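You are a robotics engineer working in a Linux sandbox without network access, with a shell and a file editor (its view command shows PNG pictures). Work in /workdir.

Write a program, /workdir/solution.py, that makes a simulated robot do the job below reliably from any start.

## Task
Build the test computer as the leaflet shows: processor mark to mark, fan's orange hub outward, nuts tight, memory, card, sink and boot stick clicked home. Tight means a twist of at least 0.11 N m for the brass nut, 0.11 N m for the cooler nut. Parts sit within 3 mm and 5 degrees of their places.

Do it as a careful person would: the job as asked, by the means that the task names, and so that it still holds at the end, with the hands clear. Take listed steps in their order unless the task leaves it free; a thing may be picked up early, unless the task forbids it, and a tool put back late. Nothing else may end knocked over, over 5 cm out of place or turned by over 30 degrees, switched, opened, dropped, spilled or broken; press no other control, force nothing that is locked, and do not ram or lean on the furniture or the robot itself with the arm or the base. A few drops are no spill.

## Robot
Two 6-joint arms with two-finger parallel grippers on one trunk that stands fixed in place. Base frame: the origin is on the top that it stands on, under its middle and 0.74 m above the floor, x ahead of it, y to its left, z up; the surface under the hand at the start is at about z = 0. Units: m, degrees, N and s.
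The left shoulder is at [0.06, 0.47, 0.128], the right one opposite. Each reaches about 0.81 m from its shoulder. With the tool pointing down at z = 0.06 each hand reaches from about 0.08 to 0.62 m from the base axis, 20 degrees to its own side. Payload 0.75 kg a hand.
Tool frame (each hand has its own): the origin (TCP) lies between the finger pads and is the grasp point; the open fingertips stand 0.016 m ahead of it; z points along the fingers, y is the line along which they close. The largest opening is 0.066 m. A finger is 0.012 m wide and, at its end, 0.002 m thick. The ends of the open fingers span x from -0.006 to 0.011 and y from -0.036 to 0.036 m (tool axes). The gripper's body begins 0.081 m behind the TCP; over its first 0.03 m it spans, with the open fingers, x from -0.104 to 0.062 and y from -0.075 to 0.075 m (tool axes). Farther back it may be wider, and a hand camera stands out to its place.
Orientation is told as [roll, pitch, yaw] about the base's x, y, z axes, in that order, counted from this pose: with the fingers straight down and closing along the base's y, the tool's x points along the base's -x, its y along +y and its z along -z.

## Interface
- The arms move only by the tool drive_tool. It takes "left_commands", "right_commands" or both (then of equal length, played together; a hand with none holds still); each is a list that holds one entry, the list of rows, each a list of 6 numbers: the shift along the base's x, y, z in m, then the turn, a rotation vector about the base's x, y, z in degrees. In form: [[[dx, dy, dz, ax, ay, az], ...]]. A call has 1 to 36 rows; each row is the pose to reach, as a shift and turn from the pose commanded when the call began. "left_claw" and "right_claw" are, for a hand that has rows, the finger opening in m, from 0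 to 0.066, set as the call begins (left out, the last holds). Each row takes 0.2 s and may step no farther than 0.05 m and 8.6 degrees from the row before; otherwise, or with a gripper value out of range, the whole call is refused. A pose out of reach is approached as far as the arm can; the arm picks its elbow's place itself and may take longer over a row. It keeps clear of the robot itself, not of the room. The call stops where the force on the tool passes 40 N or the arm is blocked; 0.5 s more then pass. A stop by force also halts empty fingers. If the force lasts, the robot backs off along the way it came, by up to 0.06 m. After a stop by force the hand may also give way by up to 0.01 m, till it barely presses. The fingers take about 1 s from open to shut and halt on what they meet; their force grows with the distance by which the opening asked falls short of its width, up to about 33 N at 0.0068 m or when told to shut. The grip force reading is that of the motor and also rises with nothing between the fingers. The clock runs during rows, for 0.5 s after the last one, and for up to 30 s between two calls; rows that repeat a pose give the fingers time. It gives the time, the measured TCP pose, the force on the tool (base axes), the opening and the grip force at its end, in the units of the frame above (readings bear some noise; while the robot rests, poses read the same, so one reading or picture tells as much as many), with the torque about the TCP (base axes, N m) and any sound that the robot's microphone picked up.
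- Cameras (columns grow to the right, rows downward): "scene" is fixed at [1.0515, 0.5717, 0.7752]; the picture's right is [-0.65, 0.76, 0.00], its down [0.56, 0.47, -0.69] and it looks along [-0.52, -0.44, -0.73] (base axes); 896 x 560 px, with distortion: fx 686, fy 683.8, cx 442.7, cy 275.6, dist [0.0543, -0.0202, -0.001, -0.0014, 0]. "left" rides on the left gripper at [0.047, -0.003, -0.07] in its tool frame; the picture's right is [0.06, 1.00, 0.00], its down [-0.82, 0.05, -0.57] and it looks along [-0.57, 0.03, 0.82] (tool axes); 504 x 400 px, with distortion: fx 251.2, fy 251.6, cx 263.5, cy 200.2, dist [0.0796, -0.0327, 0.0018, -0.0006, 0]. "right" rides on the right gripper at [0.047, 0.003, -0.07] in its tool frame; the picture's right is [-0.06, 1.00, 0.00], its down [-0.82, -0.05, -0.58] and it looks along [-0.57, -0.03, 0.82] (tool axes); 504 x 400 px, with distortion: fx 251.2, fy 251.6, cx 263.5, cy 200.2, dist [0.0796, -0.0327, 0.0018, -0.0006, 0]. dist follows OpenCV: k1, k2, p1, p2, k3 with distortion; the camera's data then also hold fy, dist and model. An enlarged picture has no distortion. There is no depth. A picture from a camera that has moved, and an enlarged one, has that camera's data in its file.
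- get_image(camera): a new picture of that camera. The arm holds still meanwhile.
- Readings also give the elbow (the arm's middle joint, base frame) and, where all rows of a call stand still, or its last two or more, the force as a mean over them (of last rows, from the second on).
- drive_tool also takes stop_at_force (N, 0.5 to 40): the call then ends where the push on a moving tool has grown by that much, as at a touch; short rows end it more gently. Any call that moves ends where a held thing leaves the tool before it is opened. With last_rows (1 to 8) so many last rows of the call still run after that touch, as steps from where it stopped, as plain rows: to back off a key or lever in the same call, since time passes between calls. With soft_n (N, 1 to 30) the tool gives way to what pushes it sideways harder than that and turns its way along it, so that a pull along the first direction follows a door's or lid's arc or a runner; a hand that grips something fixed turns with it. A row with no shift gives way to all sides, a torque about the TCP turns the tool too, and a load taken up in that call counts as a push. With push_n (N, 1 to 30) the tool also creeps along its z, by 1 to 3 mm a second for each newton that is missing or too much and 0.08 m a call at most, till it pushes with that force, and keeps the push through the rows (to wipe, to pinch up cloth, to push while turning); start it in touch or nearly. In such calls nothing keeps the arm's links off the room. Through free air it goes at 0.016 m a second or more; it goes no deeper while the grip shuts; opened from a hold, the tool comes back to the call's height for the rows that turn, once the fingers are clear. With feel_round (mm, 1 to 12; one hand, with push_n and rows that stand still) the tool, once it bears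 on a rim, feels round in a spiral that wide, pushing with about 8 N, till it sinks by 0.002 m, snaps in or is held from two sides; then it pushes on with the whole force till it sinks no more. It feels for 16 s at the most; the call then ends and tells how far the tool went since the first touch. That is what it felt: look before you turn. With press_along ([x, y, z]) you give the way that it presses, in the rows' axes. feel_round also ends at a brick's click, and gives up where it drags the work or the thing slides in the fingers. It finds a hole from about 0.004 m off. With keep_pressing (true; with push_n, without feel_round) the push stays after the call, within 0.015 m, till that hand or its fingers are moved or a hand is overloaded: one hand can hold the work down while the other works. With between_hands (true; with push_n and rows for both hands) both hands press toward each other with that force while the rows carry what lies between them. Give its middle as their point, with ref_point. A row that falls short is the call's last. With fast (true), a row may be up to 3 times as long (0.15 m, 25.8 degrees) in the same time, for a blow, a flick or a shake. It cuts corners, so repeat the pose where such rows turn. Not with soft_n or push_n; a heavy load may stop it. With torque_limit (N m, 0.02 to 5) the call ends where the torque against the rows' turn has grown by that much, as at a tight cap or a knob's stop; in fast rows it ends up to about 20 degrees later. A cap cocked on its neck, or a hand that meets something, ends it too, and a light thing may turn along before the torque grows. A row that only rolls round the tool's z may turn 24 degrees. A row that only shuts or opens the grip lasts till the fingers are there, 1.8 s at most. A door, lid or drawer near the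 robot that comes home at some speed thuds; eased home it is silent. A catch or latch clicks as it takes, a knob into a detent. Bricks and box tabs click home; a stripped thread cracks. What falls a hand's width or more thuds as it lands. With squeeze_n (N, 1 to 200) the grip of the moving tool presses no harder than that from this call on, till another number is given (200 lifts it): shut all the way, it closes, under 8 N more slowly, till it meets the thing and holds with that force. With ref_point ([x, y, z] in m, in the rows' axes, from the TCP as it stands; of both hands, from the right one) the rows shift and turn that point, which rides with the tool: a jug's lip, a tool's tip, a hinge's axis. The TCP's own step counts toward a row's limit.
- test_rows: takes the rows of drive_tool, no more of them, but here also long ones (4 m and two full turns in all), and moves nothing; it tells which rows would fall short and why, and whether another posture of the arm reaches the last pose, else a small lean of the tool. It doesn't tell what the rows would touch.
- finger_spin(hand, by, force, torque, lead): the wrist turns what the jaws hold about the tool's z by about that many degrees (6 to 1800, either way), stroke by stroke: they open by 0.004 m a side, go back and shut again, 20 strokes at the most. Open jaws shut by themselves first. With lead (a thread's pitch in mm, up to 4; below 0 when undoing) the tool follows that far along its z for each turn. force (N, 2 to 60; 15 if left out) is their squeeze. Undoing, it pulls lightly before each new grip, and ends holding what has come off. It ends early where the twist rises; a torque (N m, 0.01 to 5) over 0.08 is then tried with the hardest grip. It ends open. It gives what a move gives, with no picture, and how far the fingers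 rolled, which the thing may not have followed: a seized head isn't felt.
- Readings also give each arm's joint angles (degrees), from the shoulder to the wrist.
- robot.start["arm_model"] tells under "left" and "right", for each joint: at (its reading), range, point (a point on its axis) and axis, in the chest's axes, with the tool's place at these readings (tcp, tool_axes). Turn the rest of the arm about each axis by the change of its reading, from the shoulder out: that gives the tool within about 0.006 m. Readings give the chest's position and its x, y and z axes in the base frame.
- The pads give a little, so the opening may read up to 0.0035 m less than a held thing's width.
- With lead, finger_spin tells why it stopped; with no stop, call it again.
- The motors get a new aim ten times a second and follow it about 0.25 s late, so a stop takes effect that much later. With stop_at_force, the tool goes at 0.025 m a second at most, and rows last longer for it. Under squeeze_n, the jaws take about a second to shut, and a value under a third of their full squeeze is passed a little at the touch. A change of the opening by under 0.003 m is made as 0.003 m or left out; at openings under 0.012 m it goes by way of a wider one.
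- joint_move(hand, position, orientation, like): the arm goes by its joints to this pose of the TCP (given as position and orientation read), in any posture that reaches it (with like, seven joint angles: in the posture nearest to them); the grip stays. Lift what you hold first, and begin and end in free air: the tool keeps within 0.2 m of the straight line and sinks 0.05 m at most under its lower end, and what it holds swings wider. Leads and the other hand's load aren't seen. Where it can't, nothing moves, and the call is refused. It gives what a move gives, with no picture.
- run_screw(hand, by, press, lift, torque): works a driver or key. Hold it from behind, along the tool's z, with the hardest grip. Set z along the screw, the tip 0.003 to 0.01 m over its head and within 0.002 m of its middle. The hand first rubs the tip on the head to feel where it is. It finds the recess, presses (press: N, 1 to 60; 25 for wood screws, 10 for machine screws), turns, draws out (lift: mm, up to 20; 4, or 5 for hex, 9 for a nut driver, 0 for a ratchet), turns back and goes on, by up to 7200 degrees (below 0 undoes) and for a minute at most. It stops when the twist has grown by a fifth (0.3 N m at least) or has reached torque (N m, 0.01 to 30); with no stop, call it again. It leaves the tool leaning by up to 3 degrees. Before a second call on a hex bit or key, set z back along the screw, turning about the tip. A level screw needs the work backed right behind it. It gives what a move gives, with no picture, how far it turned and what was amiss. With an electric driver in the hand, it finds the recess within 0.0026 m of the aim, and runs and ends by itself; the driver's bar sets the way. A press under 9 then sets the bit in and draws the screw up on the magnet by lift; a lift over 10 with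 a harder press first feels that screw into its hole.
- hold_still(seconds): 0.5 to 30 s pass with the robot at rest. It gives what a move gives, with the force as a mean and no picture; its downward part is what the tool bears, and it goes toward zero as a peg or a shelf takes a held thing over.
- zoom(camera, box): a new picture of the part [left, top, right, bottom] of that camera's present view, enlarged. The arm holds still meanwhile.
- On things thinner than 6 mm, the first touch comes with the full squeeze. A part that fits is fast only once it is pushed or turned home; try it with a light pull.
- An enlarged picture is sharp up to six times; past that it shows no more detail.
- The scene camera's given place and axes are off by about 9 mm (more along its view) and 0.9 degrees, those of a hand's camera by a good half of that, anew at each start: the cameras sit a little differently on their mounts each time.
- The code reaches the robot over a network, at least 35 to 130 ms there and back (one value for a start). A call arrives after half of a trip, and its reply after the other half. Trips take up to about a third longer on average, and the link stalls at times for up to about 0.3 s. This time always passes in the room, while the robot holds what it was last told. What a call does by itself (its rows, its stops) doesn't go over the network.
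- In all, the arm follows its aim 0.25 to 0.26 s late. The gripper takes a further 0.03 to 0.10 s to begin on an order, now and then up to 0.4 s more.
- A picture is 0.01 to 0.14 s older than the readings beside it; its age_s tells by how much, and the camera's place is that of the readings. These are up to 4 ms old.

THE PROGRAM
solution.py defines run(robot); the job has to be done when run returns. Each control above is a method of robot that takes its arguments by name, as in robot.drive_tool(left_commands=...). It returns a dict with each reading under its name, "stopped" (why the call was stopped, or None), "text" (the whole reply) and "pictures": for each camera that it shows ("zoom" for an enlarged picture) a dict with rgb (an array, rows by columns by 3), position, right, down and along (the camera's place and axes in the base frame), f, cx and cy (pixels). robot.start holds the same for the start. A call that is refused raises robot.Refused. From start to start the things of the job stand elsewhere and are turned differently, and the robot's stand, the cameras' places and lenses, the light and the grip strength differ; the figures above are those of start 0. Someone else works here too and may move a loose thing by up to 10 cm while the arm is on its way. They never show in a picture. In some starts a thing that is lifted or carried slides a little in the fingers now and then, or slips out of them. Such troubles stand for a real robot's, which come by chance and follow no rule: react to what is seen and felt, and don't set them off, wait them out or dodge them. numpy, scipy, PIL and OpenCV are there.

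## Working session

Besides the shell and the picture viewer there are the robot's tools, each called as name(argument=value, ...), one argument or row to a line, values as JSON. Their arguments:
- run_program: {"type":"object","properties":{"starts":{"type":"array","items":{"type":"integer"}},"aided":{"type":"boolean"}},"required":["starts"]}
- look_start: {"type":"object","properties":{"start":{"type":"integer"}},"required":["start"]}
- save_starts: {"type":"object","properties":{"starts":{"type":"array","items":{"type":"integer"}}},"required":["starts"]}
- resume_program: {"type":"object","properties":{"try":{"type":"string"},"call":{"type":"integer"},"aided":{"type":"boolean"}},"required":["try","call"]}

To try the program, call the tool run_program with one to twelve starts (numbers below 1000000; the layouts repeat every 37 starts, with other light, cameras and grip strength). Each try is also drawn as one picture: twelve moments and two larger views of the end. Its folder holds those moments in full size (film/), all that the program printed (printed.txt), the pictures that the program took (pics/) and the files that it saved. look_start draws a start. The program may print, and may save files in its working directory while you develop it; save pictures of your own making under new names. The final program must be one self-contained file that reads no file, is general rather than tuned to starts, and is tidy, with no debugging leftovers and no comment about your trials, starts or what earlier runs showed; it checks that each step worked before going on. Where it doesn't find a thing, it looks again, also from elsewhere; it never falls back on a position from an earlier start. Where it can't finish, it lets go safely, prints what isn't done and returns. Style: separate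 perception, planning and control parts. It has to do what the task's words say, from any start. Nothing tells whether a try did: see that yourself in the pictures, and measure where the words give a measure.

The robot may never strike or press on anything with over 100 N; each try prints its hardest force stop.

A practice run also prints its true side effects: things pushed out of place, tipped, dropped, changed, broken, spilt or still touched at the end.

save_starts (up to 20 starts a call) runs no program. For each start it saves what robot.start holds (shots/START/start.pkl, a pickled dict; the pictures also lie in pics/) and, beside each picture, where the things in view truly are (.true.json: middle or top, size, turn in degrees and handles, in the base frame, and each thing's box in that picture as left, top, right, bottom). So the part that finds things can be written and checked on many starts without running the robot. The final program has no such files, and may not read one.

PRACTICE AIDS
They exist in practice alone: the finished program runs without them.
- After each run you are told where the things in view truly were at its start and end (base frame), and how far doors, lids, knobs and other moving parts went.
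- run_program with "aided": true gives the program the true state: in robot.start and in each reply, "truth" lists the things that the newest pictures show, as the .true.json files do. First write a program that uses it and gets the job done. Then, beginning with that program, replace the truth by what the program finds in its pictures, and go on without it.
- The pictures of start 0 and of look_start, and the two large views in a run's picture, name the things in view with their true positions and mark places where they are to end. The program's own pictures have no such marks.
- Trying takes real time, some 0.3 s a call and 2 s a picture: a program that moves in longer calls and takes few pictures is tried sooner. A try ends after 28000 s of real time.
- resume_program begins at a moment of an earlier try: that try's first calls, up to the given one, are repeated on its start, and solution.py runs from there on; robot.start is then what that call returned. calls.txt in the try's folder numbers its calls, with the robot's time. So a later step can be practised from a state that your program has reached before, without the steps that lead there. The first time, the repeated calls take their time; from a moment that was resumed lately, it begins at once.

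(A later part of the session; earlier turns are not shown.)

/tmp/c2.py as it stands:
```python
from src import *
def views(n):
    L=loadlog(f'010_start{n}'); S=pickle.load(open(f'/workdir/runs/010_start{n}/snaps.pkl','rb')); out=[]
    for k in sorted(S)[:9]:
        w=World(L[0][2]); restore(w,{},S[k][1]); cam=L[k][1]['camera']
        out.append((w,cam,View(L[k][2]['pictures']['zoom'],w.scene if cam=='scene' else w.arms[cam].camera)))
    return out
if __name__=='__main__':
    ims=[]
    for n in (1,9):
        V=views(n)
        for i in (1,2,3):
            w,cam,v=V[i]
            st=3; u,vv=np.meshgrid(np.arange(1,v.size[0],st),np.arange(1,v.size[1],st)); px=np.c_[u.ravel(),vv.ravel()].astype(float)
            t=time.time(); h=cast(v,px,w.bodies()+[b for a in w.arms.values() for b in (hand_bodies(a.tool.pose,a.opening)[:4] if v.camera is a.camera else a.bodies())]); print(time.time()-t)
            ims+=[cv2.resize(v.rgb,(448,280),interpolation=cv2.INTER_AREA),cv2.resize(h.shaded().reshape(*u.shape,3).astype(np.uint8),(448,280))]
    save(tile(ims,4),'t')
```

```bash
cd /workdir; sed -n 49,218p src/b_models.py; sed -n 381,484p src/c_vision.py
```

```text
TRAY_X, TRAY_Y, TRAY_FLOOR, TRAY_RIM = (-147.6, 175.3), (195.1, 445.1), 4.0, 11.0
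BOARD_STUDS = ((-80, -142), (82, 58))
POST = (-66, 89)
STANDOFFS = ((-80, -22), (-80, 58), (20, -137), (20, -42), (82, -142))
BAYS = ((55, 115), (55, 145))
COOLER_STUDS = ((20, 52), (20, -52))
MEMORY_SLOTS = tuple((21, -104.2 + 9 * index) for index in range(4))


def trays():
    solids = [box((-420, 225), (-590, 590), (-20, 0), MAT, False)]
    for side in (1, -1):
        ys = sorted(side * np.array(TRAY_Y))
        solids += [box(TRAY_X, ys, (0, TRAY_FLOOR), GREY)] + walls(TRAY_X, ys, (TRAY_FLOOR, TRAY_RIM), 2.8, GREY)
    holders = [((-90, 235), (44, 16), 14, 3), ((-90, 375), (20.8, 20.8), 9.5, 2.5), ((90, 348), (4.6, 8.5), 14, 2),
               ((10, 300), (38.5, 8.3), 25, 2.8), ((10, 340), (38.5, 8.3), 25, 2.8), ((147, 412), (3.6, 12.1), 11.3, 1.8),
               ((45, 380), (70, 6.7), 18, 2.8), ((45, 418), (70, 6.7), 18, 2.8)]
    for centre, half, top, wall in holders:
        solids += pocket(centre, half, (TRAY_FLOOR, top), wall, 0.9, SLATE, SLATE)
    solids += [box(about(7 + x, 2.2), about(240, 28.2), (TRAY_FLOOR, 12), SLATE) for x in (-11.3, 11.3)]
    solids += [box(about(83, 11), about(235, 11), (TRAY_FLOOR, 12), SLATE, False),
               box((-117, -109), about(-340, 48), (TRAY_FLOOR, 11), SLATE, False),
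               box((-93, -85), about(-337, 70), (TRAY_FLOOR, 16), SLATE, False)]
    return Shape(solids)


def leaflet():
    face = [[x + back, y, z] for x, z in ((-150, 0), (-270, 285)) for y in (-213, 213) for back in (0, -3)]
    return Shape([Solid(np.array(face, float), WHITE, False), box((-335, -150), (-213, 213), (0, 4), WHITE, False)])


def frame():
    solids = [bevelled((-105, 105), (-165, 165), (4, 12), ALLOY, 1.5),
              box(about(POST[0], 5.8), about(POST[1], 5.8), (12, 138), ALLOY), stud(*POST, 138, 147)]
    solids += [rod(centre, 4.5, (12, 24), BRASS, sides=6) for centre in BOARD_STUDS + STANDOFFS]
    solids += [stud(*centre, 24, 33) for centre in BOARD_STUDS]
    for centre in BAYS:
        solids += pocket(centre, (39, 8.9), (12, 47), 3.5, 1.7, (68, 66, 65), (68, 66, 65))
    return Shape(solids)


def board():
    solids = [box((-95.4, 95.8), (-114.8, 114.8), (-1.6, 0), DARK_BLUE), box((-92, 94), (-90, 90), (-0.1, 0.01), BLUE),
              spot(-80, -100, 2.4, 0, HOLE), spot(82, 100, 2.4, 0, HOLE),
              patch([(43.8, -40.2), (60.2, -40.2), (60.2, -23.9)], 0, YELLOW),
              box((-58, -48), (-64.2, -30.2), (0, 8.3), WHITE), box((-34.5, 45), (90, 113.6), (0, 31), (160, 160, 160)),
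              box(about(20, 19), about(0, 19), (0, 2.7), (80, 80, 82)), box(about(20, 16), about(0, 16), (0, 2.75), BRASS),
              box(about(79, 10), about(45, 15), (0, 1.15), (90, 90, 92))]
    solids += [spot(x, y, 2.85, 0.02, BLACK, 1.4) for x, y in ((-81.3, -82.9), (-81.3, 82.9), (84.2, 82.9))]
    solids += [box(about(-28, 4), about(11 * index, 4), (0, 4.4), (70, 70, 72)) for index in range(-3, 4)]
    solids += [rod((12 + 11 * index, 82), 3.2, (0, 7.8), STEEL, sides=12) for index in range(-3, 4)]
    solids += brackets((20, 0), (22.25, 22.25), (11.3, 11.3), 3, 4.7, BLACK)
    solids += brackets((79, 45), (14.4, 20.4), (6.5, 12.5), 2.2, 5, WHITE)
    solids += pocket((-80, 20), (3.85, 47.7), (0, 9.3), 2.9, 1.2, WHITE)
    solids += pocket((83, -45.5), (4.3, 8.3), (0, 11.3), 1.8, 0.9, (150, 155, 170), (30, 40, 120))
    solids += pocket((83, -5), (4.1, 12.5), (0, 10.1), 2.2, 0.9, BLACK)
    for centre in COOLER_STUDS:
        solids += [rod(centre, 4.45, (0, 15), BLACK), stud(*centre, 15, 25.3)]
    for index, centre in enumerate(MEMORY_SLOTS):
        solids += pocket(centre, (69.5, 3.6), (0, 7.2), 2.65, 1.1, BLACK if index % 2 else WHITE)
        solids += [box(about(centre[0] + end, 1.8), about(centre[1], 2.9), (0, 11), WHITE) for end in (-71.2, 71.2)]
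    return Shape(solids)


def nut(colour):
    return Shape([rod((0, 0), 7.87, (2.9, 12.9), colour, sides=24), rod((0, 0), 4.5, (0, 2.9), colour, exact=False),
                  spot(0, 0, 2.1, 12.9, tuple(0.35 * np.array(colour)))])


def coin():
    return Shape([rod((0, 10), 10, (-1.6, 1.6), STEEL, axis=0, sides=32)])


def sink():
    fins = [box((-12, 12), about(y, 0.68), (2, 17), BRASS) for y in np.linspace(-17.35, 17.35, 10)]
    return Shape(fins + [box((-12, 12), (-18, 18), (0, 2), BRASS)])


def processor():
    return Shape([box(about(0, 18.8), about(0, 18.8), (0, 1.25), GREEN),
                  box(about(0, 16.45), about(0, 16.45), (1.25, 4.65), PALE),
                  patch([(15.9, -15.9), (3, -15.9), (15.9, -3)], 4.65, YELLOW)])


def contact_frame():
    return Shape(walls(about(0, 28), about(0, 28), (0, 6.5), 5.45, RED))


def cooler():
    solids = [box((-40, 40), (-20, 20), (30, 105.5), (120, 120, 120)), box((-40, 40), (-20, 20), (105.5, 106.1), PALE),
              box(about(0, 17.8), about(0, 17.8), (0, 8), COPPER), box((-20, 20), (-14, 14), (8, 30), COPPER, False),
              box((-9.1, 9.1), (-61, 61), (8, 11), PALE)]
    for side in (1, -1):
        solids += [rod((22.1 * side, y), 3, (106.1, 107.4), COPPER, sides=12) for y in (9, -9)]
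        solids += [spot(0, 52 * side, 2.7, 11, BLACK),
                   box((41 * side, 43.5 * side), (-48.5, -20), (24, 72), BLACK),
                   box((33 * side, 43.5 * side), (-48.5, -46), (24, 72), BLACK),
                   box((32 * side, 43.5 * side), (-48.5, -20), (24, 27), BLACK)]
    return Shape(solids)


def fan():
    solids = [box((-40, 40), (8.4 * side, 12.5 * side), (0, 80), CREAM) for side in (1, -1)]
    return Shape(solids + [rod((40, 0), 40, (-8.4, 8.4), CREAM, 1, 24, False),
                           rod((40, 0), 37, (-12.53, 12.53), BROWN, 1, 32),
                           rod((40, 0), 10, (-12.56, 0), ORANGE, 1, 12, False),
                           rod((40, 0), 13, (0, 12.56), CREAM, 1, 12, False)])


def memory():
    return Shape([bevelled((-63.1, 63.1), (-3.3, 3.3), (9, 40), RED, 0.95), box((-66.5, 66.5), (-0.8, 0.8), (0, 31), BLACK),
                  box((44, 60.2), (-3.5, 3.5), (9, 40.2), WHITE)])


def card():
    solids = [box((0.9, 30), (-80, 90.2), (12.2, 105.1), WHITE), box((-0.8, 0.8), (-80.2, 91.5), (8, 105.3), BLACK),
              box((-0.8, 0.8), (-44.5, 44.5), (0, 8), BRASS, False), box((-2, 29), (96.2, 97.2), (4.9, 112), GREY),
              box((3.1, 24.7), (97.2, 122), (110.4, 112), STEEL), spot(14, 111, 2.9, 112, SLATE)]
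    for y in (-37.1, 46.9):
        solids += [rod((y, 58.9), 38.3, (29.9, 30.02), BLACK, 0, 32), rod((y, 58.9), 10, (29.9, 30.05), TEAL, 0, 12, False)]
    return Shape(solids)


def boot_stick():
    return Shape([bevelled((-4.55, 4.55), (-9, 9), (11.5, 45.4), YELLOW, 1.5),
                  box((-2.25, 2.25), (-6, 6), (0, 11.5), STEEL, False)])


def drive():
    labels = [box((-28, 28), about(4.85 * side, 0.03), (38.7, 89), PALE) for side in (1, -1)]
    return Shape([bevelled((-35.1, 35.1), (-4.85, 4.85), (0, 100), TEAL, 0.6)] + labels)


def blade(side):
    """The slim end of a finger in the tool's axes, with the hand shut."""
    corners = [[-1.3, 0, 15.3], [8.4, 0, 15.3], [-1.3, 1.9, 15.3], [8.4, 1.9, 15.3],
               [-14.3, 3.5, -20], [15.4, 3.5, -20], [-14.3, 17.4, -20], [15.4, 17.4, -20]]
    return Shape([Solid(np.array(corners) * [1, side, 1], BLACK, False)])


def knuckle(side):
    sections = ((-20, (-14.3, 16), (3.5, 17.4)), (-41, (-22, 24), (5.5, 27)), (-54, (-27, 27), (7, 28)),
                (-81, (-22, 22), (7, 30)))
    solids = [box(xs, side * np.array(ys), (z,), None).corners for z, xs, ys in sections]
    return Shape([Solid(np.concatenate(part), BLACK, False) for part in (solids[:2], solids[1:])])


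FINGER_EDGES = np.array([[[8.44, 1.83, 15.2], [18.35, 24.06, -35]], [[-27.06, 7.03, -55], [-1.32, -0.11, 15.2]],
                         [[-1.32, -0.11, 15.2], [8.44, -0.11, 15.2]]]) * MM
BLADES = {side: blade(side) for side in (1, -1)}
KNUCKLES = {side: knuckle(side) for side in (1, -1)}
PALM = Shape([box((-21, 21), (-75, 75), (-107, -81), BLACK, False), box((-30, 29), (-26, 26), (-205, -81), BLACK, False),
              box((-106, -58), (-22, 22), (-130, -88), BLACK, False), box((-60, -25), (-12, 12), (-135, -95), BLACK, False)])
LENS = Shape([box((37, 62), (-13, 13), (-92, -68), BLACK, False)])
LINKS = (Shape([box((-25, 25), (-45, 45), (-30, 310), BLACK, False), box((-25, 85), (-45, 45), (270, 325), BLACK, False)]),
         Shape([box((-22, 22), (-32, 32), (-25, 320), BLACK, False)]))
PLINTH = Shape([rod((0, 0), 112, (-128, -108), BLACK, exact=False), rod((0, 0), 65, (-108, 20), BLACK, exact=False)])
PAD = np.array([3.3, 0, 11.3]) * MM
TIP = np.array([[-1.3, 0, 15.3], [8.4, 0, 15.3]]) * MM
NARROWEST, WIDEST = 0.0122, 0.066


def opened(width, margin):
    return float(np.clip(width + 2 * margin, NARROWEST, WIDEST))


def hand_bodies(tool, opening):
    """The two blades first, then the bulkier pieces of a hand."""
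    fingers = [(shapes[side], tool @ shift(Y * side * opening / 2)) for shapes in (BLADES, KNUCKLES) for side in (1, -1)]
    return fingers + [(PALM, tool), (LENS, tool)]
class Clues:
    """What a view shows beyond the bodies that are known to be in it."""
    STEP = 3

    def __init__(self, view, bodies):
        self.view, self.bodies, self._favours = view, bodies, {}
        self.tones = view.tones(1.0)[::self.STEP, ::self.STEP]
        size = self.tones.shape[:2]
        self.pixels = np.indices(size)[::-1].reshape(2, -1).T * float(self.STEP)
        hits = cast(view, self.pixels, bodies)
        met = np.isfinite(hits.depth)
        misses = self.tones.reshape(-1, 3) - tone(hits.shaded())
        self.balance = np.median(misses[met], axis=0) if met.any() else np.zeros(3)
        model = np.c_[tone(hits.shaded()) + self.balance, np.full((len(met), 2), (0.4, 0.12))]
        surfaces = np.unique(hits.colour @ [1, 256, 65536] + 0.5 * (hits.normal[:, 2] > 0.7), return_inverse=True)[1]
        for surface in np.flatnonzero(np.bincount(surfaces) > 300):
            chosen = surfaces == surface
            usual = np.median(misses[chosen], axis=0)
            rest = misses[chosen] - usual
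            model[chosen, :3] += usual - self.balance
            model[chosen, 3] = 0.05 + 1.5 * np.median(np.abs(rest.mean(axis=1)))
            model[chosen, 4] = 0.035 + 1.5 * np.median(rest.std(axis=1))
        model = model.reshape(*size, 5).astype(np.float32)
        shifted = (np.roll(model, way, (0, 1)) for way in ((0, 0), (1, 0), (-1, 0), (0, 1), (0, -1)))
        self.known = np.max([likeness(self.tones, each[..., :3], each[..., 3], each[..., 4]) for each in shifted], axis=0)
        self.known[~met.reshape(size)] = 4
        self.depth = hits.depth.reshape(size)

    def explain(self, body):
        """Count one more body as known."""
        depth = cast(self.view, self.pixels, [body]).depth.reshape(self.depth.shape)
        self.known[depth < self.depth] = np.inf
        self.depth, self._favours = np.minimum(self.depth, depth), {}

    def suits(self, tones, colours):
        expected = tone(0.88 * np.asarray(colours))
        return likeness(tones, expected + self.balance, 0.33, 0.045 + 0.4 * expected.std(axis=-1))

    def favour(self, colour):
        """How much better each pixel suits a colour, with or without glare, than what is known to be there."""
        if colour not in self._favours:
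            glaring = 0.25 * np.array(colour) + 200 if colour in SHINY else np.array(colour) + 35
            suits = np.maximum(self.suits(self.tones, colour), self.suits(self.tones, glaring) - 0.5)
            self._favours[colour] = np.clip(suits - self.known, -2.5, 2.5)
        return self._favours[colour]

    def _cells(self, pixels):
        column, row = np.moveaxis(np.round(np.clip(pixels, 0, self.view.size - self.STEP) / self.STEP).astype(int), -1, 0)
        return row, column

    def stirred(self, shape, points, width):
        """Whether something of a shape's colours shows within a width round each of some points."""
        pixels, depth = self.view.project(points)
        favour = np.max([self.favour(colour) for colour in set(map(tuple, shape.colours))], axis=0)
        sums = cv2.integral((favour > 0.5).astype(np.uint8))
        reach = (0.5 * width * self.view.f / np.maximum(depth, 0.05))[:, None]
        (top, left), (bottom, right) = self._cells(pixels - reach), self._cells(pixels + reach)
        shown = sums[bottom, right] - sums[top, right] - sums[bottom, left] + sums[top, left]
        return (depth > NEAR) & (shown > 0.12 * (2 * reach[:, 0] / self.STEP) ** 2)

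    def contest(self, shape, places):
        """How well each of some poses of a shape suits the view, summed over the pixels where their colours differ."""
        hits = [cast(self.view, self.pixels, [(shape, place)]) for place in places]
        colours = np.array([hit.colour for hit in hits])
        telling = np.all([hit.depth < self.depth.ravel() for hit in hits], axis=0) & (np.ptp(colours, axis=0).max(axis=1) > 50)
        suits = self.suits(self.tones.reshape(-1, 3)[telling], colours[:, telling])
        return np.clip(suits - suits.mean(axis=0), -1, 1).sum(axis=1), telling.sum()

    def score(self, shape, axes, positions):
        """How well the view bears out a shape with these axes at each of some positions, and nothing like it round it."""
        points, normals, owners = shape.patches
        facing = np.maximum(unit(self.view.pose[:3, 3] - positions) @ (normals @ axes.T).T, 0)
        shown = facing.max(axis=0) > 0.1
        pixels, depth = self.view.project(positions[:, None] + points[shown] @ axes.T)
        cells = self._cells(pixels)
        weights = facing[:, shown] * (self.view.inside(pixels) & (depth > NEAR) & (depth < self.depth[cells] + 4 * MM))
        colours, which = np.unique(shape.colours[owners[shown]], axis=0, return_inverse=True)
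        favours = np.array([self.favour(tuple(colour)) for colour in colours])
        scores = (favours[(which.ravel(), *cells)] * weights).sum(axis=1) / np.sqrt(weights.sum(axis=1) * facing.sum(axis=1) + 1e-6)
        good = np.flatnonzero(scores > 0.2)
        if len(good):
            ways = np.array([rot(Z * turn)[0, :2] for turn in np.arange(0, 360, 22.5) * DEG])
            rim = np.take_along_axis(pixels[good], (pixels[good] @ ways.T).argmax(axis=1)[..., None], axis=1)
            ring = rim + ways * (2 * self.STEP + 0.08 * np.ptp(rim, axis=1).max(axis=1))[:, None, None]
            scores[good] -= np.maximum(favours.max(axis=0)[self._cells(ring)], 0).mean(axis=1) * np.minimum(scores[good] / 2, 1)
        return scores


class Relief:
    """The height of some bodies over the table."""
    CELL = 2 * MM

    def __init__(self, bodies, low, high):
        self.low = low
        self.heights = np.zeros(((high - low) / self.CELL).astype(int)[::-1] + 1, np.float32)
        solids = [carry(place, solid.corners * MM) for shape, place in bodies for solid in shape.solids]
        for corners in sorted(solids, key=lambda corners: corners[:, 2].max()):
            plan = cv2.convexHull(np.round((corners[:, :2] - low) / self.CELL).astype(np.int32))
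            cv2.fillConvexPoly(self.heights, plan, float(corners[:, 2].max()))

    def under(self, points):
        cells = np.clip(np.round((points[..., :2] - self.low) / self.CELL), 0, np.array(self.heights.shape[::-1]) - 1).astype(int)
        return self.heights[cells[..., 1], cells[..., 0]]
```

```bash
cd /workdir; time ./py /tmp/c7.py 2>&1 | cut -c1-260
```

```text
0 scene 9s ass nut[145 258   4   0] ass nut[145 222   4   0] et sink[  90  298    4 -180] fan[-217  272    0  112]
     twins fan scene [ 156.54 -156.54] 181
      settled True 112.3
     twins processor scene [144.58  18.66  28.66  26.66] 166
      settled True -0.3
     twins memory stick scene [ 155.63 -155.63] 217
      settled True 0.0
0 left 6s 
0 scene 6s eo card[-112 -340    5    0    0    0]
   truth ass nut[145 222   4   0] ass nut[145 259   4   0] ler nut[145 333   4   0] ler nut[145 370   4   0] et sink[ 90 300   4   0] fan[-218  273    0  112]
1 scene 10s ass nut[145 259   4   0] ass nut[148 292   4   0] ass nut[ 79 297   4   0] ler nut[145 334   4   0] et sink[143 371   4  86] fan[-258  279    0  166]  cooler[-90 375   4   0]
     twins fan scene [ 200.57 -200.57] 204
      settled True 166.3
     twins processor scene [162.17  22.34  24.34  30.34] 182
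      settled True -0.1
     twins memory stick scene [ 485.25 -485.25] 501
      settled True 0.3
1 left 6s ass nut[ 79 297   4   0] ass nut[145 259   4   0] ass nut[148 292   4   0] ler nut[ 42 454   0   0] et sink[142 370   4  85]
1 scene 6s 
   truth ass nut[148 292   4   0] ass nut[145 259   4   0] ler nut[145 333   4   0] ler nut[ 43 454   0   0] et sink[143 371   4 -94] fan[-258  279    0  166]
3 scene 10s ass nut[143 222   4   0] ass nut[-52 431   4   0] ler nut[-108  433    4    0] et sink[  89  298    4 -180] fan[-89 235   4   0]  cooler[-100  332    4  164]
     twins fan scene [ 88. -88.] 88
      settled True 0.5
     twins processor scene [133.24  25.79  27.79  35.79] 159
      settled True 0.5
     twins memory stick scene [ 220.01 -220.01] 252
      settled True 0.6
3 left 6s ass nut[146 222   4   0] et sink[ 89 298   4   0]
3 scene 4s eo card[-112 -340    4    0    0    0]
   truth ass nut[145 222   4   0] ass nut[154 454   0   0] ler nut[145 333   4   0] ler nut[-109  433    4    0] et sink[ 90 300   4   0]  cooler[-100  333    4  164]
5 scene 10s et sink[ 90 302   4   0] fan[-243  277    0   34]  cooler[-90 375   4   0]
     twins fan scene [-103.  103.] 103
      settled True -146.4
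     twins processor scene [100.    95.27  95.27  97.27] 204
      settled False -0.1
     twins memory stick scene [ 184.09 -184.09] 273
      settled True 0.0
5 left 6s ass nut[145 223   4   0] ass nut[145 259   4   0] ass nut[145 296   4   0] ler nut[145 333   4   0] ler nut[145 370   4   0] et sink[ 89 298   4  -1]
5 scene 4s eo card[-114 -340    4    0    0    0]
   truth ass nut[145 222   4   0] ass nut[145 259   4   0] ler nut[145 333   4   0] ler nut[145 370   4   0] et sink[ 90 300   4   0] fan[-243  277    0 -146]
9 scene 8s ass nut[180 186   0   0] et sink[ 89 298   4   0] fan[-90 235   4   0]  cooler[-90 375   4   0]
     twins fan scene [ 59.73 -59.73] 63
      settled True -0.1
     twins processor scene [85.   81.37 77.37 83.37] 169
      settled False -0.1
     twins memory stick scene [ 253.03 -253.03] 292
      settled True 0.1
9 left 6s ass nut[181 186   0   0] ass nut[147 296   4   0] ass nut[147 259   4   0] ler nut[147 333   4   0] et sink[ 91 296   4  -1]
9 scene 3s eo card[-113 -340    4    0    0    0]
   truth ass nut[179 186   0   1] ass nut[144 260   4   1] ler nut[143 334   4   1] ler nut[143 370   4   1] et sink[ 88 301   4   0]
12 scene 7s et sink[ 92 299   4   1]  cooler[-90 375   5   0]
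     twins processor scene [115.18  87.39  87.39  97.39] 226
      settled False 0.5
     twins memory stick scene [ 165.8 -165.8] 263
      settled True -0.1
12 left 6s ass nut[145 259   4   0] ass nut[145 296   4   0] ass nut[145 222   4   0] ler nut[132 470   0   0] ler nut[145 370   4   0] et sink[ 90 300   4 180]
12 scene 3s eo card[-113 -340    4    0    0    0]
   truth ass nut[145 222   4   0] ass nut[145 259   4   0] ler nut[132 470   0   0] ler nut[145 370   4   0] et sink[ 90 300   4   0]
real	2m2.182s
user	2m0.032s
sys	0m2.714s
```

```bash
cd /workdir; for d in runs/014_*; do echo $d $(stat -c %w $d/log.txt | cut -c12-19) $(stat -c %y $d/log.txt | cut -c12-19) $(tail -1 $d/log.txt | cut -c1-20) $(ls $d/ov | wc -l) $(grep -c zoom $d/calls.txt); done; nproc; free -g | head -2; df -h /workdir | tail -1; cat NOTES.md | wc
```

```text
runs/014_start111 21:51:47 22:20:20 [346 493] ===== end 157 113
runs/014_start113 21:51:12 22:40:39 [296 722] ===== end 114 70
runs/014_start114 21:51:47 22:25:58 [404 630] ===== end 181 134
runs/014_start115 21:51:12 22:42:27 [425 711] ===== end 126 77
runs/014_start116 21:52:20 22:21:59 [439 502] ===== end 176 111
runs/014_start117 21:51:13 21:53:35 21 20
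runs/014_start118 21:52:21 22:31:48 [467 712] TEXT st 317 213
runs/014_start119 21:51:11 22:45:23 [430 737] ===== end 126 78
runs/014_start120 21:51:39 22:17:49 [337 460] ===== end 152 96
runs/014_start121 21:52:14 22:26:26 [427 619] ===== end 197 132
runs/014_start123 21:51:46 23:14:53 [597 1034] ===== end 150 96
runs/014_start124 21:52:21 22:35:11 [361 722] ===== end 159 124
2
               total        used        free      shared  buff/cache   available
Mem:               3           0           3           0           0           3
/dev/vda        252G  3.8G   78G   5% /
     41    1076    6703
```

```bash
cd /workdir; grep -h UNSEEN runs/014_*/log.txt; grep -h -E "STOPPED|REFUSED" runs/014_*/log.txt | cut -d']' -f2 | cut -c1-130 | sort | uniq -c; grep -h TEXT runs/014_*/log.txt | cut -d']' -f2 | sed 's/[0-9.]\+/N/g' | cut -c1-150 | sort | uniq -c | sort -rn | head; sed -n 130,231p src/a_geometry.py
```

```text
[148 183] UNSEEN in hand cooler nut
      1     STOPPED stopped (right hand): the force on the tool passed its limit at 41 N (the readings are from after the stop); the comma
      1     STOPPED stopped (right hand): the force on the tool passed its limit at 43 N (the readings are from after the stop); the comma
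      1     STOPPED stopped in row 1 (left hand): the held thing left the tool; the commanded pose is now the measured one
      1     STOPPED stopped in row 4 (left hand): the held thing left the tool; the commanded pose is now the measured one
      8  REFUSED it found no way there; nothing moved
     49     TEXT stops so far: N, the hardest at N N
      9     TEXT heard: snap
      2     TEXT stops so far: N, the hardest at N N | stopped (right hand): the force on the tool passed its limit at N N (the readings are from after the st
      2     TEXT stopped in row N (left hand): the held thing left the tool; the commanded pose is now the measured one
      1     TEXT left hand out of reach, approached as far as the arm can: row N (row N: joint N at its end (N is at the shoulder); short by N m and N degrees
      1     TEXT heard: thud
class Shape:
    """A rigid thing as a union of convex solids, with their planes and edges in metres."""

    def __init__(self, solids):
        planes, counts, ends, normals, owners, bounds = [], [], [], [], [], []
        for index, solid in enumerate(solids):
            corners = solid.corners * MM
            hull = ConvexHull(corners)
            alike = np.abs(hull.equations[:, None] - hull.equations[None]).max(axis=2) < 1e-6
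            face = alike.argmax(axis=1)
            planes.append(hull.equations[np.unique(face)])
            counts.append(len(planes[-1]))
            bounds.append(box(*zip(corners.min(axis=0), corners.max(axis=0)), None).corners)
            if not solid.exact:
                continue
            facet, corner = np.nonzero(face[:, None] < face[hull.neighbors])
            pairs = hull.simplices[facet[:, None], (corner[:, None] + [1, 2]) % 3]
            ends.append(corners[pairs])
            normals.append(hull.equations[np.c_[facet, hull.neighbors[facet, corner]], :3])
            owners.append(np.full(len(pairs), index))
        self.solids = solids
        self.planes = np.concatenate(planes)
        self.plane_count = np.array(counts)
        self.first_plane = np.cumsum(counts) - self.plane_count
        self.bounds = np.array(bounds)
        self.colours = np.array([solid.colour for solid in solids], float)
        self.edge_ends = np.concatenate(ends) if ends else np.zeros((0, 2, 3))
        self.edge_normals = np.concatenate(normals) if ends else np.zeros((0, 2, 3))
        self.edge_owner = np.concatenate(owners) if ends else np.zeros(0, int)
        self.low = self.bounds.min(axis=(0, 1))
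        self.high = self.bounds.max(axis=(0, 1))
        self.corners = box(*zip(self.low, self.high), None).corners
        self.box = np.c_[self.corners, np.ones(8)].T
        self.middles, self.halves = self.bounds.mean(axis=1), np.ptp(self.bounds, axis=1) / 2

    def top_near(self, point):
        """The height of the highest solid within a fingertip of a point of the ground plan."""
        near = (np.abs(self.middles[:, :2] - point) < self.halves[:, :2] + 2 * MM).all(axis=1)
        return (self.middles + self.halves)[near, 2].max()

    @cached_property
    def skin(self):
        """Points all over the surface, closer together on small solids."""
        points = []
        for solid in self.solids:
            spacing = np.clip(np.ptp(solid.corners, axis=0).max() / 14, 3, 12)
            found = []
            for triangle in solid.corners[ConvexHull(solid.corners).simplices]:
                count = int(np.ptp(triangle, axis=0).max() / spacing * 1.5) + 1
                shares = np.array([(a, b, count - a - b) for a in range(count + 1) for b in range(count + 1 - a)])
                found.append(shares / count @ triangle)
            found = np.concatenate(found)
            points += [solid.corners, found[np.unique(np.round(found / spacing), axis=0, return_index=True)[1]]]
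        return np.concatenate(points) * MM

    @cached_property
    def patches(self):
        """Points spread evenly over the open surface, with their normals and the solids that they belong to."""
        hulls = [ConvexHull(solid.corners * MM) for solid in self.solids]
        triangles = np.concatenate([hull.points[hull.simplices] for hull in hulls])
        normals = np.concatenate([hull.equations[:, :3] for hull in hulls])
        owners = ranges(np.array([len(hull.simplices) for hull in hulls]))[0]
        areas = np.linalg.norm(np.cross(*(triangles[:, 1:] - triangles[:, :1]).transpose(1, 0, 2)), axis=1)
        random = np.random.default_rng(0)
        chosen = random.choice(len(areas), 3000, p=areas / areas.sum())
        points = np.einsum("ij,ijk->ik", random.dirichlet(np.ones(3), len(chosen)), triangles[chosen])
        outside = (points + 0.02 * MM * normals[chosen]) @ self.planes[:, :3].T + self.planes[:, 3]
        bare = np.flatnonzero(np.maximum.reduceat(outside, self.first_plane, axis=1).min(axis=1) > 0)[:150]
        return points[bare], normals[chosen[bare]], owners[chosen[bare]]


def gap(points, bodies, reach):
    """About the least distance from points to bodies, a list of (shape, pose): at most reach, negative inside."""
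    if not bodies:
        return reach
    points = np.ascontiguousarray(points.T)
    corners = np.array([place[:3] for _, place in bodies]) @ np.array([shape.box for shape, _ in bodies])
    apart = np.maximum(corners.min(axis=2) - points.max(axis=1), points.min(axis=1) - corners.max(axis=2)).max(axis=1)
    for index in np.argsort(apart):
        margin = max(reach, 0)
        if apart[index] > margin:
            break
        shape, place = bodies[index]
        local = place[:3, :3].T @ (points - place[:3, 3:])
        local = local[:, ((local > shape.low[:, None] - margin) & (local < shape.high[:, None] + margin)).all(axis=0)]
        if not local.size:
            continue
        near = True
        for axis, coordinates in enumerate(local):
            near = near & (np.abs(coordinates - shape.middles[:, axis, None]) < shape.halves[:, axis, None] + margin)
        solid, point = np.nonzero(near)
        if len(solid):
            counts = shape.plane_count[solid]
            pair, rank = ranges(counts)
            planes = shape.planes[shape.first_plane[solid][pair] + rank]
            outside = np.einsum("ij,ji->i", planes[:, :3], local[:, point[pair]]) + planes[:, 3]
            reach = min(reach, np.maximum.reduceat(outside, np.cumsum(counts) - counts).min())
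    return reach


def skin(bodies, step=1):
    return np.concatenate([carry(place, shape.skin[::step]) for shape, place in bodies])
```

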